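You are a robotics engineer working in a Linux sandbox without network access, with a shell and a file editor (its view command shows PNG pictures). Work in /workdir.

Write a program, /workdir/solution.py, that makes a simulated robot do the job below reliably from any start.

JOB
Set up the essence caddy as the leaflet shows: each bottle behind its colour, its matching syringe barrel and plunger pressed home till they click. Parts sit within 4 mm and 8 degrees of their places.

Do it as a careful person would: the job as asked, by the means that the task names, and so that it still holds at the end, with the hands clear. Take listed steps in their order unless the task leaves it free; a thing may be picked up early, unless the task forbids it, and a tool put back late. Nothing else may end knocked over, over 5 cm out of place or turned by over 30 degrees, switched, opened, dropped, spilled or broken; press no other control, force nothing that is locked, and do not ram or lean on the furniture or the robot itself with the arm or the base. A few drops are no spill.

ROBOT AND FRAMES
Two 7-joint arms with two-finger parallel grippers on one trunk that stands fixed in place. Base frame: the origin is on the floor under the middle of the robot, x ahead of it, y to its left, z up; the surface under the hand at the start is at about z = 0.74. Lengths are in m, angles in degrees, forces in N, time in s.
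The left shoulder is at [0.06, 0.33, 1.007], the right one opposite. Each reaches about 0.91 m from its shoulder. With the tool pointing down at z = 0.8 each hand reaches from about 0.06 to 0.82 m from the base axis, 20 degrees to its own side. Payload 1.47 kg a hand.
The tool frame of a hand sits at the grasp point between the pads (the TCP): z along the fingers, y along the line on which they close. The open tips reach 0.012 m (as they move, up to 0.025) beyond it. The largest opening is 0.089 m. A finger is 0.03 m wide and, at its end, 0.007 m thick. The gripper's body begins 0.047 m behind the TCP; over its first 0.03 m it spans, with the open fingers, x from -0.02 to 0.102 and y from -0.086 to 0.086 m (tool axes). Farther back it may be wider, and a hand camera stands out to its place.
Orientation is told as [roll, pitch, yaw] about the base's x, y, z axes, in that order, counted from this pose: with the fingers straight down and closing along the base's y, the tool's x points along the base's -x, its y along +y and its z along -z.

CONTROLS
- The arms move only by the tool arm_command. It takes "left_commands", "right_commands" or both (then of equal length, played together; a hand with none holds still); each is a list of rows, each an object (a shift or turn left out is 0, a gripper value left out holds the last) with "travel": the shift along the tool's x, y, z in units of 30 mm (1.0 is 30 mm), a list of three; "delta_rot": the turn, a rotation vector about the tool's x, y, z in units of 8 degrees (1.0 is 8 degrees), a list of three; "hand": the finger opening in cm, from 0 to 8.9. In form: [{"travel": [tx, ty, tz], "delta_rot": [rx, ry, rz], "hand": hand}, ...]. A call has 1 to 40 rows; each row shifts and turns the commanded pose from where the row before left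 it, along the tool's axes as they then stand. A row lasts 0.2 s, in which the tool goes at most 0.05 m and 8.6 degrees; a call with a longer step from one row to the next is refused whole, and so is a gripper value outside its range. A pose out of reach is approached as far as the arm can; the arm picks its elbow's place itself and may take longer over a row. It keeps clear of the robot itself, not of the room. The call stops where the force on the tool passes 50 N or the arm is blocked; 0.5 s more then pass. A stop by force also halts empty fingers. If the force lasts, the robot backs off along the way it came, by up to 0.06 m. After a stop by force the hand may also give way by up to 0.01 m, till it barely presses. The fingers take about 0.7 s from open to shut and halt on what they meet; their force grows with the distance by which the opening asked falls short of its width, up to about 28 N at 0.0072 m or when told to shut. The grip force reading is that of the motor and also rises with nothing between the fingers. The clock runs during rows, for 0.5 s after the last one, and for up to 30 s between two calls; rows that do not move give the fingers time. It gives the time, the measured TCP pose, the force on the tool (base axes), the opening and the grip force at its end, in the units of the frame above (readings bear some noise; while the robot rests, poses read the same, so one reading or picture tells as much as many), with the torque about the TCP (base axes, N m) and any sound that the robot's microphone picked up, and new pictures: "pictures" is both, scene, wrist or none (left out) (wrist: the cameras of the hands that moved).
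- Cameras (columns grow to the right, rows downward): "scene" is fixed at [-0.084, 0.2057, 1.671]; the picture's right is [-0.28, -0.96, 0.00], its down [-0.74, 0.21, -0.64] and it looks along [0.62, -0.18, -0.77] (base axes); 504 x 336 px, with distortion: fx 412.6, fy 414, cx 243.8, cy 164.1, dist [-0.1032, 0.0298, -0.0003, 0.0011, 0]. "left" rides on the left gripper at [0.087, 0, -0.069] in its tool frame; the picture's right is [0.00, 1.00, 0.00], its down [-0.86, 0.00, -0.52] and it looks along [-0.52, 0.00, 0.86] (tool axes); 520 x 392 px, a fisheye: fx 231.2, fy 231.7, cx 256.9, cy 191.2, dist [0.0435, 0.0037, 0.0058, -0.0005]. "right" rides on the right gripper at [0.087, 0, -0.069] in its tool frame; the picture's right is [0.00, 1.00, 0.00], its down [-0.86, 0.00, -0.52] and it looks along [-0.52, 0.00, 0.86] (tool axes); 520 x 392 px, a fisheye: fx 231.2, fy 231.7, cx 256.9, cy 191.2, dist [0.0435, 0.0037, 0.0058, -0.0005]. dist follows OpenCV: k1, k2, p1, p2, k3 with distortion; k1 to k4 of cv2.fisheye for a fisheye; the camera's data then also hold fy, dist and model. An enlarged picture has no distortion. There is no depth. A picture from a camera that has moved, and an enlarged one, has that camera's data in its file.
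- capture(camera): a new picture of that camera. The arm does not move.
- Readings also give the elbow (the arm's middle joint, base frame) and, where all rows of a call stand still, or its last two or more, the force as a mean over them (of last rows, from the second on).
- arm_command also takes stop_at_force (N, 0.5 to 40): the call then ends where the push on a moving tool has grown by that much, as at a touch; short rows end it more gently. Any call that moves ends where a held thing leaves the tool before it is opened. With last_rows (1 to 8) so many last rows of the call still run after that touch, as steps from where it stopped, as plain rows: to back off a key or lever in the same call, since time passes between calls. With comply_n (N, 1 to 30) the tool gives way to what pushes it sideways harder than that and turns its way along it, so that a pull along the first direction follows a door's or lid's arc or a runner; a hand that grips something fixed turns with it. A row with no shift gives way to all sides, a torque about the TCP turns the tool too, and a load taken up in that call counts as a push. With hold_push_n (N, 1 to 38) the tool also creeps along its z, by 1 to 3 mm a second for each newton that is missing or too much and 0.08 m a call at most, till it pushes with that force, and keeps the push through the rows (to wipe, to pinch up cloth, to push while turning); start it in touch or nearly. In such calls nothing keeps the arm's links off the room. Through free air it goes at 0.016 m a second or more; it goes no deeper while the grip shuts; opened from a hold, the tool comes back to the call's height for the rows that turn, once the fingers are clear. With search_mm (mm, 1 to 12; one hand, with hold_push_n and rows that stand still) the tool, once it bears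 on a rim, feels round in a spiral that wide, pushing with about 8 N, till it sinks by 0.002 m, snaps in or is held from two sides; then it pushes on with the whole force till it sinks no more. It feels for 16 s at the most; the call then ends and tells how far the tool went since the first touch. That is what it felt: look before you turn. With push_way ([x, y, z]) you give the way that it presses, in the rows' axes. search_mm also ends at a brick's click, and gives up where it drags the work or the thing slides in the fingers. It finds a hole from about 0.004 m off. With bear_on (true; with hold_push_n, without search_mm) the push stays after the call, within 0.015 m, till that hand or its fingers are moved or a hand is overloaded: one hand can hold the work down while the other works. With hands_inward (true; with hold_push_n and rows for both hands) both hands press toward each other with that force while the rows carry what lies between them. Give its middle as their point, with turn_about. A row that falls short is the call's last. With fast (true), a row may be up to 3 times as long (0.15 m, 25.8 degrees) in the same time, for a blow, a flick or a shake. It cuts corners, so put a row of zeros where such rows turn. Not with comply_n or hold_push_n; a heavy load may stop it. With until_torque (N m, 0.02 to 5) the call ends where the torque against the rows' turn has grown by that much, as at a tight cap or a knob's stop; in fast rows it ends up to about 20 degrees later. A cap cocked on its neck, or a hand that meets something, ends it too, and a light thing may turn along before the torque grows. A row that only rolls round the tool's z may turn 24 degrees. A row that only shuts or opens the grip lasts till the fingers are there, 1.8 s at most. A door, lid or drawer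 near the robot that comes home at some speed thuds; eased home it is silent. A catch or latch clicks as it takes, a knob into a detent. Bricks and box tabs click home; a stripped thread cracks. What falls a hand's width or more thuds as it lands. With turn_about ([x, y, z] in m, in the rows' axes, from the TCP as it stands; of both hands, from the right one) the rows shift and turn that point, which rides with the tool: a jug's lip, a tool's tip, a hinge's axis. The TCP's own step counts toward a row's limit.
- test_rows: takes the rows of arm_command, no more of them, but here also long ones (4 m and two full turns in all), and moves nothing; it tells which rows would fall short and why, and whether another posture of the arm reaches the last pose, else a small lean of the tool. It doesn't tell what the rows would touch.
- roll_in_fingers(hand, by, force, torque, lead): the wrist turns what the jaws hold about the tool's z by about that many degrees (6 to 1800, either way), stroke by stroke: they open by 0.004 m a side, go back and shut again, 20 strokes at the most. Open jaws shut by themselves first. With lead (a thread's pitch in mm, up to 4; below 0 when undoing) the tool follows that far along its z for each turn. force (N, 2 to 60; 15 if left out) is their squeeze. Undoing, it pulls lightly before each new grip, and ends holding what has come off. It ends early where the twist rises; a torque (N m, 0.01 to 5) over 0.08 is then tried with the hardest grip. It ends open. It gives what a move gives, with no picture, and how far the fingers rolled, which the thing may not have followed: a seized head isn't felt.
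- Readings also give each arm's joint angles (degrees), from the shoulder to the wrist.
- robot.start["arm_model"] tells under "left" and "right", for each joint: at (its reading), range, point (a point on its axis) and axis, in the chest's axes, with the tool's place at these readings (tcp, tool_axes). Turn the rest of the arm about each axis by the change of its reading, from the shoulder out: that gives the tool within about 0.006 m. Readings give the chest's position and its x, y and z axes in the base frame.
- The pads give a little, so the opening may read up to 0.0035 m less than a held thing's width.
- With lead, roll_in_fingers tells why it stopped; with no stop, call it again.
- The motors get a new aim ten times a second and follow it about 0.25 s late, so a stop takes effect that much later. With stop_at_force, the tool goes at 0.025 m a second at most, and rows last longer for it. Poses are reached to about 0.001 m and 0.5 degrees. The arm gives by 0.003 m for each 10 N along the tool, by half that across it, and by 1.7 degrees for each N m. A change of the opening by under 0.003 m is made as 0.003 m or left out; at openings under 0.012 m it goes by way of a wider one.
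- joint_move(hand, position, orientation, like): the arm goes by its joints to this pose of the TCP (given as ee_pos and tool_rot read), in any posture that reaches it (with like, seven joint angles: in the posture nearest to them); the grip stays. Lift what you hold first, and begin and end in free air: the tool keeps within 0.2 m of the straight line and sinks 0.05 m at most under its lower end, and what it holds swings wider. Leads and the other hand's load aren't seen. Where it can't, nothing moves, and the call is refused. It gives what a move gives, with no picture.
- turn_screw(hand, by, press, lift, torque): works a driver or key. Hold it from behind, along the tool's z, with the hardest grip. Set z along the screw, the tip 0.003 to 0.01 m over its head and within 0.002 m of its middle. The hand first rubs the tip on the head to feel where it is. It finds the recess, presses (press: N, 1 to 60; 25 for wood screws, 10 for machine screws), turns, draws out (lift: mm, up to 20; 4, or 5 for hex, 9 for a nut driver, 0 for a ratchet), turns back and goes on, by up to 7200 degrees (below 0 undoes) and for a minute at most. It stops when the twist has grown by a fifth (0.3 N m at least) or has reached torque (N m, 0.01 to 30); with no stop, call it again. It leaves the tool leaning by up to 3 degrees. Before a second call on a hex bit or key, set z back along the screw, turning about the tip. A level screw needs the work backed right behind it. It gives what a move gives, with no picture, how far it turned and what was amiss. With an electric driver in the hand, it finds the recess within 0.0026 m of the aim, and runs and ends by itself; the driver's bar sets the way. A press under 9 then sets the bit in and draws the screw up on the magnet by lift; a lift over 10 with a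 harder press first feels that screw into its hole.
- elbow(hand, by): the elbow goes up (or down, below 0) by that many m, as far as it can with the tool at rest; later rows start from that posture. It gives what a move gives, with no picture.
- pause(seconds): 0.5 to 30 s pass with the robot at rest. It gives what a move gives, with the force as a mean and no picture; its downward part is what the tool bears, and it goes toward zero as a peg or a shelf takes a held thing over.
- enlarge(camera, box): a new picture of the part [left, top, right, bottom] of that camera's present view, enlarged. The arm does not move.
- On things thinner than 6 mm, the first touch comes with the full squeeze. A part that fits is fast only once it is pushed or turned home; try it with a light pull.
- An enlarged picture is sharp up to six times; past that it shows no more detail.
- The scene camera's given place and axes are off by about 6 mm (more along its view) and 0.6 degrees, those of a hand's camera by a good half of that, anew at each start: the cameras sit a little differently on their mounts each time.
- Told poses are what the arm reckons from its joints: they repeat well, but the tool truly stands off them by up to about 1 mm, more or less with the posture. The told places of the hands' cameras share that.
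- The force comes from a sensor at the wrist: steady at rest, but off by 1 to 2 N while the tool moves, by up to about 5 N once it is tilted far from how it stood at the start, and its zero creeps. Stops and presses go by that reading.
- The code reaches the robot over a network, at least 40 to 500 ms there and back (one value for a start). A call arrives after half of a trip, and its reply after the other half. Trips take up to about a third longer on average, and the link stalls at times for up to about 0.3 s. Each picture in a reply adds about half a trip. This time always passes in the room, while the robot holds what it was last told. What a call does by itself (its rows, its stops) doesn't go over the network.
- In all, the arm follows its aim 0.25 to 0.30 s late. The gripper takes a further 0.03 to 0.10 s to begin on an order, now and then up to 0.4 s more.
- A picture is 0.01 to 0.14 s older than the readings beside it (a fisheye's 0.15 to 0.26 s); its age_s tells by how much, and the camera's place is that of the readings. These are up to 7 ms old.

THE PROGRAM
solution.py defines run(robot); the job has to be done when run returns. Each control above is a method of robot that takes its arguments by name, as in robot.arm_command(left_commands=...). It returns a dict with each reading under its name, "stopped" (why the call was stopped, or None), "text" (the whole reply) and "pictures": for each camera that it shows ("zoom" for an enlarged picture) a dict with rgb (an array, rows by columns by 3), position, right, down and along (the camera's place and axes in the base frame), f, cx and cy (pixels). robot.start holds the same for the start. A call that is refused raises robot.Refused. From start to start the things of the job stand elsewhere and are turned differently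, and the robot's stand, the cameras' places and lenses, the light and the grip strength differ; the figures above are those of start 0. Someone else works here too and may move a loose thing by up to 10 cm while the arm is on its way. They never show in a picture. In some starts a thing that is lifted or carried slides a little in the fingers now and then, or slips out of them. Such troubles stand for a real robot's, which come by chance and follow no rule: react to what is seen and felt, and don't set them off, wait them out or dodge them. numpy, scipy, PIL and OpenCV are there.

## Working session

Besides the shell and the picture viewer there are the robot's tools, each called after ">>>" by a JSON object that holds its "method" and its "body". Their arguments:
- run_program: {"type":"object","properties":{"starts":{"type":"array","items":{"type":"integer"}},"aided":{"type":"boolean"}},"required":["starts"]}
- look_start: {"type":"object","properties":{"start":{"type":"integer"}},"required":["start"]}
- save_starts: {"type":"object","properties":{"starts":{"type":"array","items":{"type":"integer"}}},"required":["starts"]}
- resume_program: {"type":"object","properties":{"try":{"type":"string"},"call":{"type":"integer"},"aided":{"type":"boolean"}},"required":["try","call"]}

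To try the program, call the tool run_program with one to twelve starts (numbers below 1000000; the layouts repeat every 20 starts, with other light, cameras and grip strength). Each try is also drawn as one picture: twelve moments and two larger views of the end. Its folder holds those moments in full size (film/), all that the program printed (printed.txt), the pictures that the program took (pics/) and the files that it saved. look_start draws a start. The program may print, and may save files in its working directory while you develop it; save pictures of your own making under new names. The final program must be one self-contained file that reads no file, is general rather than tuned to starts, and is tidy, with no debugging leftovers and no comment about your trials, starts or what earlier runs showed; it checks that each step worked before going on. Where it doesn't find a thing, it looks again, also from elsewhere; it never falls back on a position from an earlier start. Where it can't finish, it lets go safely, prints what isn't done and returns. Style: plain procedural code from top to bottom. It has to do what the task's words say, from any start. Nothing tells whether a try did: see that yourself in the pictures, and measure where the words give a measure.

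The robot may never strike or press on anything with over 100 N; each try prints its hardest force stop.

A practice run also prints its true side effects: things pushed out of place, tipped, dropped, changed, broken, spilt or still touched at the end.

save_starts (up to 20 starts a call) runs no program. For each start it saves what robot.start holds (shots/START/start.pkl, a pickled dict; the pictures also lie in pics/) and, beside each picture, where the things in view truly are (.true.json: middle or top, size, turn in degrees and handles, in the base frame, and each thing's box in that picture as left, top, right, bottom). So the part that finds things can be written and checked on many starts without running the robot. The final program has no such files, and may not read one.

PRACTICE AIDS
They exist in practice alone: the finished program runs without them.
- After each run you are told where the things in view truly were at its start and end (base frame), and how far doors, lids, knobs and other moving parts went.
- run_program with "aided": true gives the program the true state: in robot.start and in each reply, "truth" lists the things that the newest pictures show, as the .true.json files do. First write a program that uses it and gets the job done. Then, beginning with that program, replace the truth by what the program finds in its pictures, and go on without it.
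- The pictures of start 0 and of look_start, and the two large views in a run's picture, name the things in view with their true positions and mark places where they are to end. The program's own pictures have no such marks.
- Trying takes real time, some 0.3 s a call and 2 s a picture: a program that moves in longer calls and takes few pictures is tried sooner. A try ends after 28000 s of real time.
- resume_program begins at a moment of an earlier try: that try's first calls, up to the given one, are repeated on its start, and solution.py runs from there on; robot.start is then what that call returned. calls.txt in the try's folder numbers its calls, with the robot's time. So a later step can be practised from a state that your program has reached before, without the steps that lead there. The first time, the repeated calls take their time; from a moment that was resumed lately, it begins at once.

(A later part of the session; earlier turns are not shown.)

```bash
cd /workdir && for d in runs/025_start61 runs/025_start66; do echo == $d; grep -E "DROPPED|fallen |plan|grip|FAILED|clicked|TROUBLE|Trace|END|unflip" $d/log.txt | sed 's/ settled.*//; s/; the commanded pose.*\(None\|thud\) \[/ \1 [/' | cut -c1-175 | sed -n '/DROPPED (.plunger/,$p' | head -42; done
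```

```text
== runs/025_start61
637.5 #414 DROPPED ('plunger', 'blue') [0.496, -0.112, 0.749] 88 [0.735, 0.762]
637.5 #414 FAILED ('plunger', 'blue') holds False 0.0122 foot [ 0.4243 -0.1504  0.8951] from [ 0.4218 -0.1737  0.746 ]
663.6 #435 fallen ('plunger', 'blue') 0.40 ERR [-71.4 120.6 107.9] true tilt 88 seen 29
680.5 #441 fallen ('plunger', 'blue') 0.47 ERR [ 0.6 -0.8  0.5] true tilt 88 seen 87
680.5 #441 plan ('plunger', 'blue') cost 122.1 [0.054 0.022] [84. 10.  2.] [20.  0. 90.]
725.0 #468 fallen ('plunger', 'blue') 0.47 ERR [-0.2 -1.2  0.9] true tilt 88 seen 88
725.0 #468 plan ('plunger', 'blue') cost 120.0 [0.054 0.022] [84. 10.  2.] [20.  0. 90.]
778.8 #503 fallen ('plunger', 'blue') 0.47 ERR [ 0.1 -0.8 -0.6] true tilt 88 seen 87
778.8 #503 plan ('plunger', 'blue') cost 147.6 [0.054 0.022] [84. 10.  2.] [20.  0. 90.]
801.4 #510 plan ('plunger', 'red') cost 1.2 [0.    0.004] [-10.   0.  15.] [50.  0. 15.]
820.0 #523 grip ('plunger', 'red') 0.0175 21.5 [-34.3, -24.7, 64.9, 160.1, 34.3, 22.7, 9.8]
828.4 #528 TROUBLE None thud [([0.401, 0.3799, 1.0808], 0.0889, [0.4, -0.6, -0.7]), ([0.4398, 0.0521, 0.976], 0.0384, [-1.3, -1.3, -0.2])]
832.1 #531 DROPPED ('plunger', 'red') [0.441, 0.055, 0.809] 0 [0.77, 0.848]
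832.1 #531 FAILED ('plunger', 'red') holds False 0.0084 foot [0.4411 0.0528 0.8938] from [ 0.3988 -0.2134  0.746 ]
851.5 #549 TROUBLE stopped in row 10 (left hand): the force on the tool passed its limit at 54 N (the readings are from after the stop) (hand on the other arm) None [([0.3974,
851.5 #549 GO FAILED right [0.32  0.275 1.04 ] [67.  0. 10.] off [ 29.7 -17.7  -7.7] [59.  5. 14.] [21.2, 37.5, 61.5, 77.5, -33.7, 68.4, 22.8]
862.8 #557 fallen ('plunger', 'red') 0.68 ERR [ 0.7 -1.1  2.5] true tilt 0 seen 1
862.8 #557 plan ('plunger', 'red') cost 18.9 [0.    0.004] [80.  0. 10.] [50.  0. 10.]
908.1 #591 fallen ('plunger', 'red') 0.68 ERR [ 0.3 -1.3  2.7] true tilt 0 seen 0
908.1 #591 plan ('plunger', 'red') cost 22.3 [0.    0.004] [80.  0.  5.] [50.  0.  5.]
953.3 #625 fallen ('plunger', 'red') 0.67 ERR [-0.2 -1.6  1.6] true tilt 0 seen 1
953.3 #625 plan ('plunger', 'red') cost 26.1 [0.    0.004] [-80.   0.  30.] [50.  0. 30.]
1000.1 #656 fallen ('plunger', 'blue') 0.45 ERR [-0.2 -0.3  0.5] true tilt 88 seen 86
1016.9 #662 fallen ('plunger', 'blue') 0.41 ERR [-0.8 -0.7 -0.5] true tilt 88 seen 85
1034.3 #668 fallen ('plunger', 'blue') 0.43 ERR [ 0.2 -0.4  0.4] true tilt 88 seen 87
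1064.4 #684 fallen ('plunger', 'blue') 0.43 ERR [-0.7 -0.8  0.5] true tilt 88 seen 86
1084.9 #690 fallen ('plunger', 'blue') 0.45 ERR [ 0.1 -0.7  0. ] true tilt 88 seen 87
1084.9 #690 plan ('plunger', 'blue') cost 139.2 [0.054 0.022] [85. 10.  2.] [20.  0. 90.]
1132.0 #718 fallen ('plunger', 'blue') 0.48 ERR [-0.3 -0.1  0.6] true tilt 88 seen 88
1132.0 #718 plan ('plunger', 'blue') cost 150.1 [0.054 0.022] [85. 10.  2.] [20.  0. 90.]
1184.4 #747 fallen ('plunger', 'blue') 0.49 ERR [-0.  -0.1  0.7] true tilt 88 seen 88
1184.4 #747 plan ('plunger', 'blue') cost 170.7 [0.054 0.022] [85. 10.  2.] [20.  0. 90.]
1231.7 #774 fallen ('plunger', 'blue') 0.45 ERR [-0.3 -0.1  0.2] true tilt 88 seen 85
1249.5 #780 fallen ('plunger', 'blue') 0.48 ERR [-0.2 -0.2  0.2] true tilt 88 seen 89
1249.5 #780 plan ('plunger', 'blue') cost 169.9 [0.054 0.022] [85. 10.  2.] [20.  0. 90.]
1304.9 #814 fallen ('plunger', 'red') 0.70 ERR [ 0.5 -1.5  2.6] true tilt 0 seen 1
1304.9 #814 plan ('plunger', 'red') cost 27.3 [0.    0.004] [-80.   0.  35.] [60.  0. 35.]
1356.6 #849 fallen ('plunger', 'red') 0.59 ERR [ 0.9 -1.9  1.5] true tilt 0 seen 1
1356.6 #849 plan ('plunger', 'red') cost 30.0 [0.    0.004] [-70.   0.  40.] [60. -0. 40.]
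1410.3 #885 fallen ('plunger', 'red') 0.65 ERR [ 0.5 -1.7  2.8] true tilt 0 seen 0
1410.3 #885 plan ('plunger', 'red') cost 29.5 [0.    0.004] [80.  0. 10.] [50.  0. 10.]
1456.1 #919 fallen ('plunger', 'red') 0.65 ERR [ 0.4 -1.8  1.5] true tilt 0 seen 0
== runs/025_start66
607.6 #346 DROPPED ('plunger', 'orange') [0.416, -0.162, 0.751] 88 [0.735, 0.767]
607.6 #346 FAILED ('plunger', 'orange') holds False 0.0168 foot [ 0.3421 -0.1656  0.8949] from [ 0.3205 -0.2247  0.746 ]
640.2 #371 fallen ('plunger', 'orange') 0.40 ERR [-54.8 133.5 -27.1] true tilt 88 seen 18
658.1 #377 fallen ('plunger', 'orange') 0.40 ERR [-56.1 162.2 -29.5] true tilt 88 seen 27
677.1 #383 fallen ('plunger', 'orange') 0.40 ERR [-70.7 105.2  73.3] true tilt 88 seen 9
710.6 #399 fallen ('plunger', 'orange') 0.47 ERR [0.3 1.4 2.1] true tilt 88 seen 88
710.6 #399 plan ('plunger', 'orange') cost 57.4 [0.032 0.019] [52.  0. -8.] [80.  0. 80.]
731.7 #405 grip ('plunger', 'orange') 0.0176 24.1 [-92.8, -27.8, 121.4, 132.1, 29.8, 44.6, -45.4]
777.3 #428   clicked True top off by -0.0002
778.9 #429 plan ('plunger', 'blue') cost 1.6 [0.    0.004] [70.  0. 15.] [50.  0. 15.]
794.2 #440 grip ('plunger', 'blue') 0.0199 26.1 [-11.1, -26.1, 46.5, 160.2, 51.0, 36.4, -77.0]
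834.7 #465   clicked True top off by 0.0001
836.3 #466 plan ('plunger', 'red') cost 2.1 [0.    0.004] [80.  0. 10.] [50.  0. 10.]
852.9 #478 grip ('plunger', 'red') 0.0176 16.6 [-10.8, -24.9, 40.5, 162.8, 41.0, 37.8, -85.1]
860.6 #483 TROUBLE None thud [([0.4006, 0.3803, 1.0801], 0.0888, [-0.4, -0.4, -0.5]), ([0.3471, -0.079, 0.9768], 0.0384, [-0.8, 0.0, -0.7])]
864.4 #486 DROPPED ('plunger', 'red') [0.398, -0.062, 0.775] 91 [0.762, 0.788]
864.4 #486 FAILED ('plunger', 'red') holds False 0.0088 foot [ 0.3476 -0.0784  0.8953] from [ 0.3295 -0.1796  0.746 ]
899.3 #513 fallen ('plunger', 'red') 0.70 ERR [-0.1  0.5  1.5] true tilt 91 seen 90
899.3 #513 plan ('plunger', 'red') cost 108.0 [0.    0.022] [ 15.  10. -40.] [20.  0. 50.]
914.0 #516 TROUBLE stopped in row 6 (right hand): the force on the tool passed its limit at 59 N (the readings are from after the stop) None [([0.4004, 0.3803, 1.0803], 0.0888
914.0 #516 GO FAILED right [ 0.451 -0.056  0.826] [ 15.  10. -40.] off [ 1.   1.5 35.2] [ 17.  10. -31.] [-109.8, -48.3, 120.2, 88.7, 44.6, 101.1, -17.5]
949.1 #542 fallen ('plunger', 'red') 0.66 ERR [0.1 0.7 1.1] true tilt 91 seen 90
949.1 #542 plan ('plunger', 'red') cost 111.6 [0.    0.022] [ 15.  20. -29.] [20.  0. 60.]
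966.4 #547 TROUBLE stopped in row 3 (right hand): the force on the tool passed its limit at 55 N (the readings are from after the stop) None [([0.3998, 0.38, 1.0793], 0.0888, 
966.4 #547 GO FAILED right [ 0.451 -0.066  0.826] [ 15.  20. -29.] off [-4.3  6.7  9.6] [ 19.  19. -24.] [-12.5, 34.6, 44.7, 104.9, -1.6, 70.0, 8.4]
999.2 #573 fallen ('plunger', 'red') 0.65 ERR [-0.1  0.6  1.8] true tilt 91 seen 90
999.2 #573 plan ('plunger', 'red') cost 114.8 [0.    0.019] [ 15.  30. -40.] [20.  0. 50.]
1014.8 #576 TROUBLE stopped in row 6 (right hand): the force on the tool passed its limit at 68 N (the readings are from after the stop) None [([0.4004, 0.3803, 1.0803], 0.088
1014.8 #576 GO FAILED right [ 0.454 -0.071  0.819] [ 15.  30. -40.] off [-5.2  7.6 44.2] [ 21.  30. -30.] [-9.6, 37.4, 39.0, 96.0, 7.2, 82.7, -3.2]
1048.3 #602 fallen ('plunger', 'red') 0.69 ERR [-0.2  0.2  2.3] true tilt 91 seen 90
1048.3 #602 plan ('plunger', 'red') cost 117.3 [0.    0.022] [ 15.  10. -40.] [20.  0. 50.]
1062.3 #606 TROUBLE stopped in row 2 (right hand): the force on the tool passed its limit at 60 N (the readings are from after the stop) None [([0.3996, 0.3799, 1.079], 0.0888
1062.3 #606 GO FAILED right [ 0.451 -0.056  0.827] [ 15.  10. -40.] off [ 0.2 11.  25.3] [ 19.  10. -29.] [-3.6, 39.9, 42.9, 92.1, -8.8, 83.4, 19.3]
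1095.4 #633 fallen ('plunger', 'red') 0.48 ERR [-0.4  0.7  0.9] true tilt 91 seen 91
1095.4 #633 plan ('plunger', 'red') cost 127.6 [0.    0.019] [ 15.  30. -41.] [20.  0. 50.]
1111.7 #636 TROUBLE stopped in row 6 (right hand): the force on the tool passed its limit at 67 N (the readings are from after the stop) None [([0.4003, 0.3803, 1.08], 0.0888,
1111.7 #636 GO FAILED right [ 0.453 -0.071  0.817] [ 15.  30. -41.] off [-4.2  7.1 48.3] [ 21.  30. -31.] [-5.7, 36.1, 33.9, 95.0, 10.4, 84.1, -5.3]
1145.4 #662 fallen ('plunger', 'red') 0.61 ERR [-0.   0.6  1.8] true tilt 91 seen 91
1145.4 #662 plan ('plunger', 'red') cost 120.1 [0.    0.022] [ 15.  30. -21.] [20.  0. 70.]
1205.4 #699 fallen ('plunger', 'red') 0.48 ERR [-0.5  0.7  2.6] true tilt 91 seen 90
1205.4 #699 plan ('plunger', 'red') cost 127.5 [0.    0.022] [ 15.  30. -30.] [20.  0. 60.]
1221.9 #703 TROUBLE stopped in row 4 (right hand): the force on the tool passed its limit at 58 N (the readings are from after the stop) None [([0.4006, 0.3802, 1.08], 0.0888,
```

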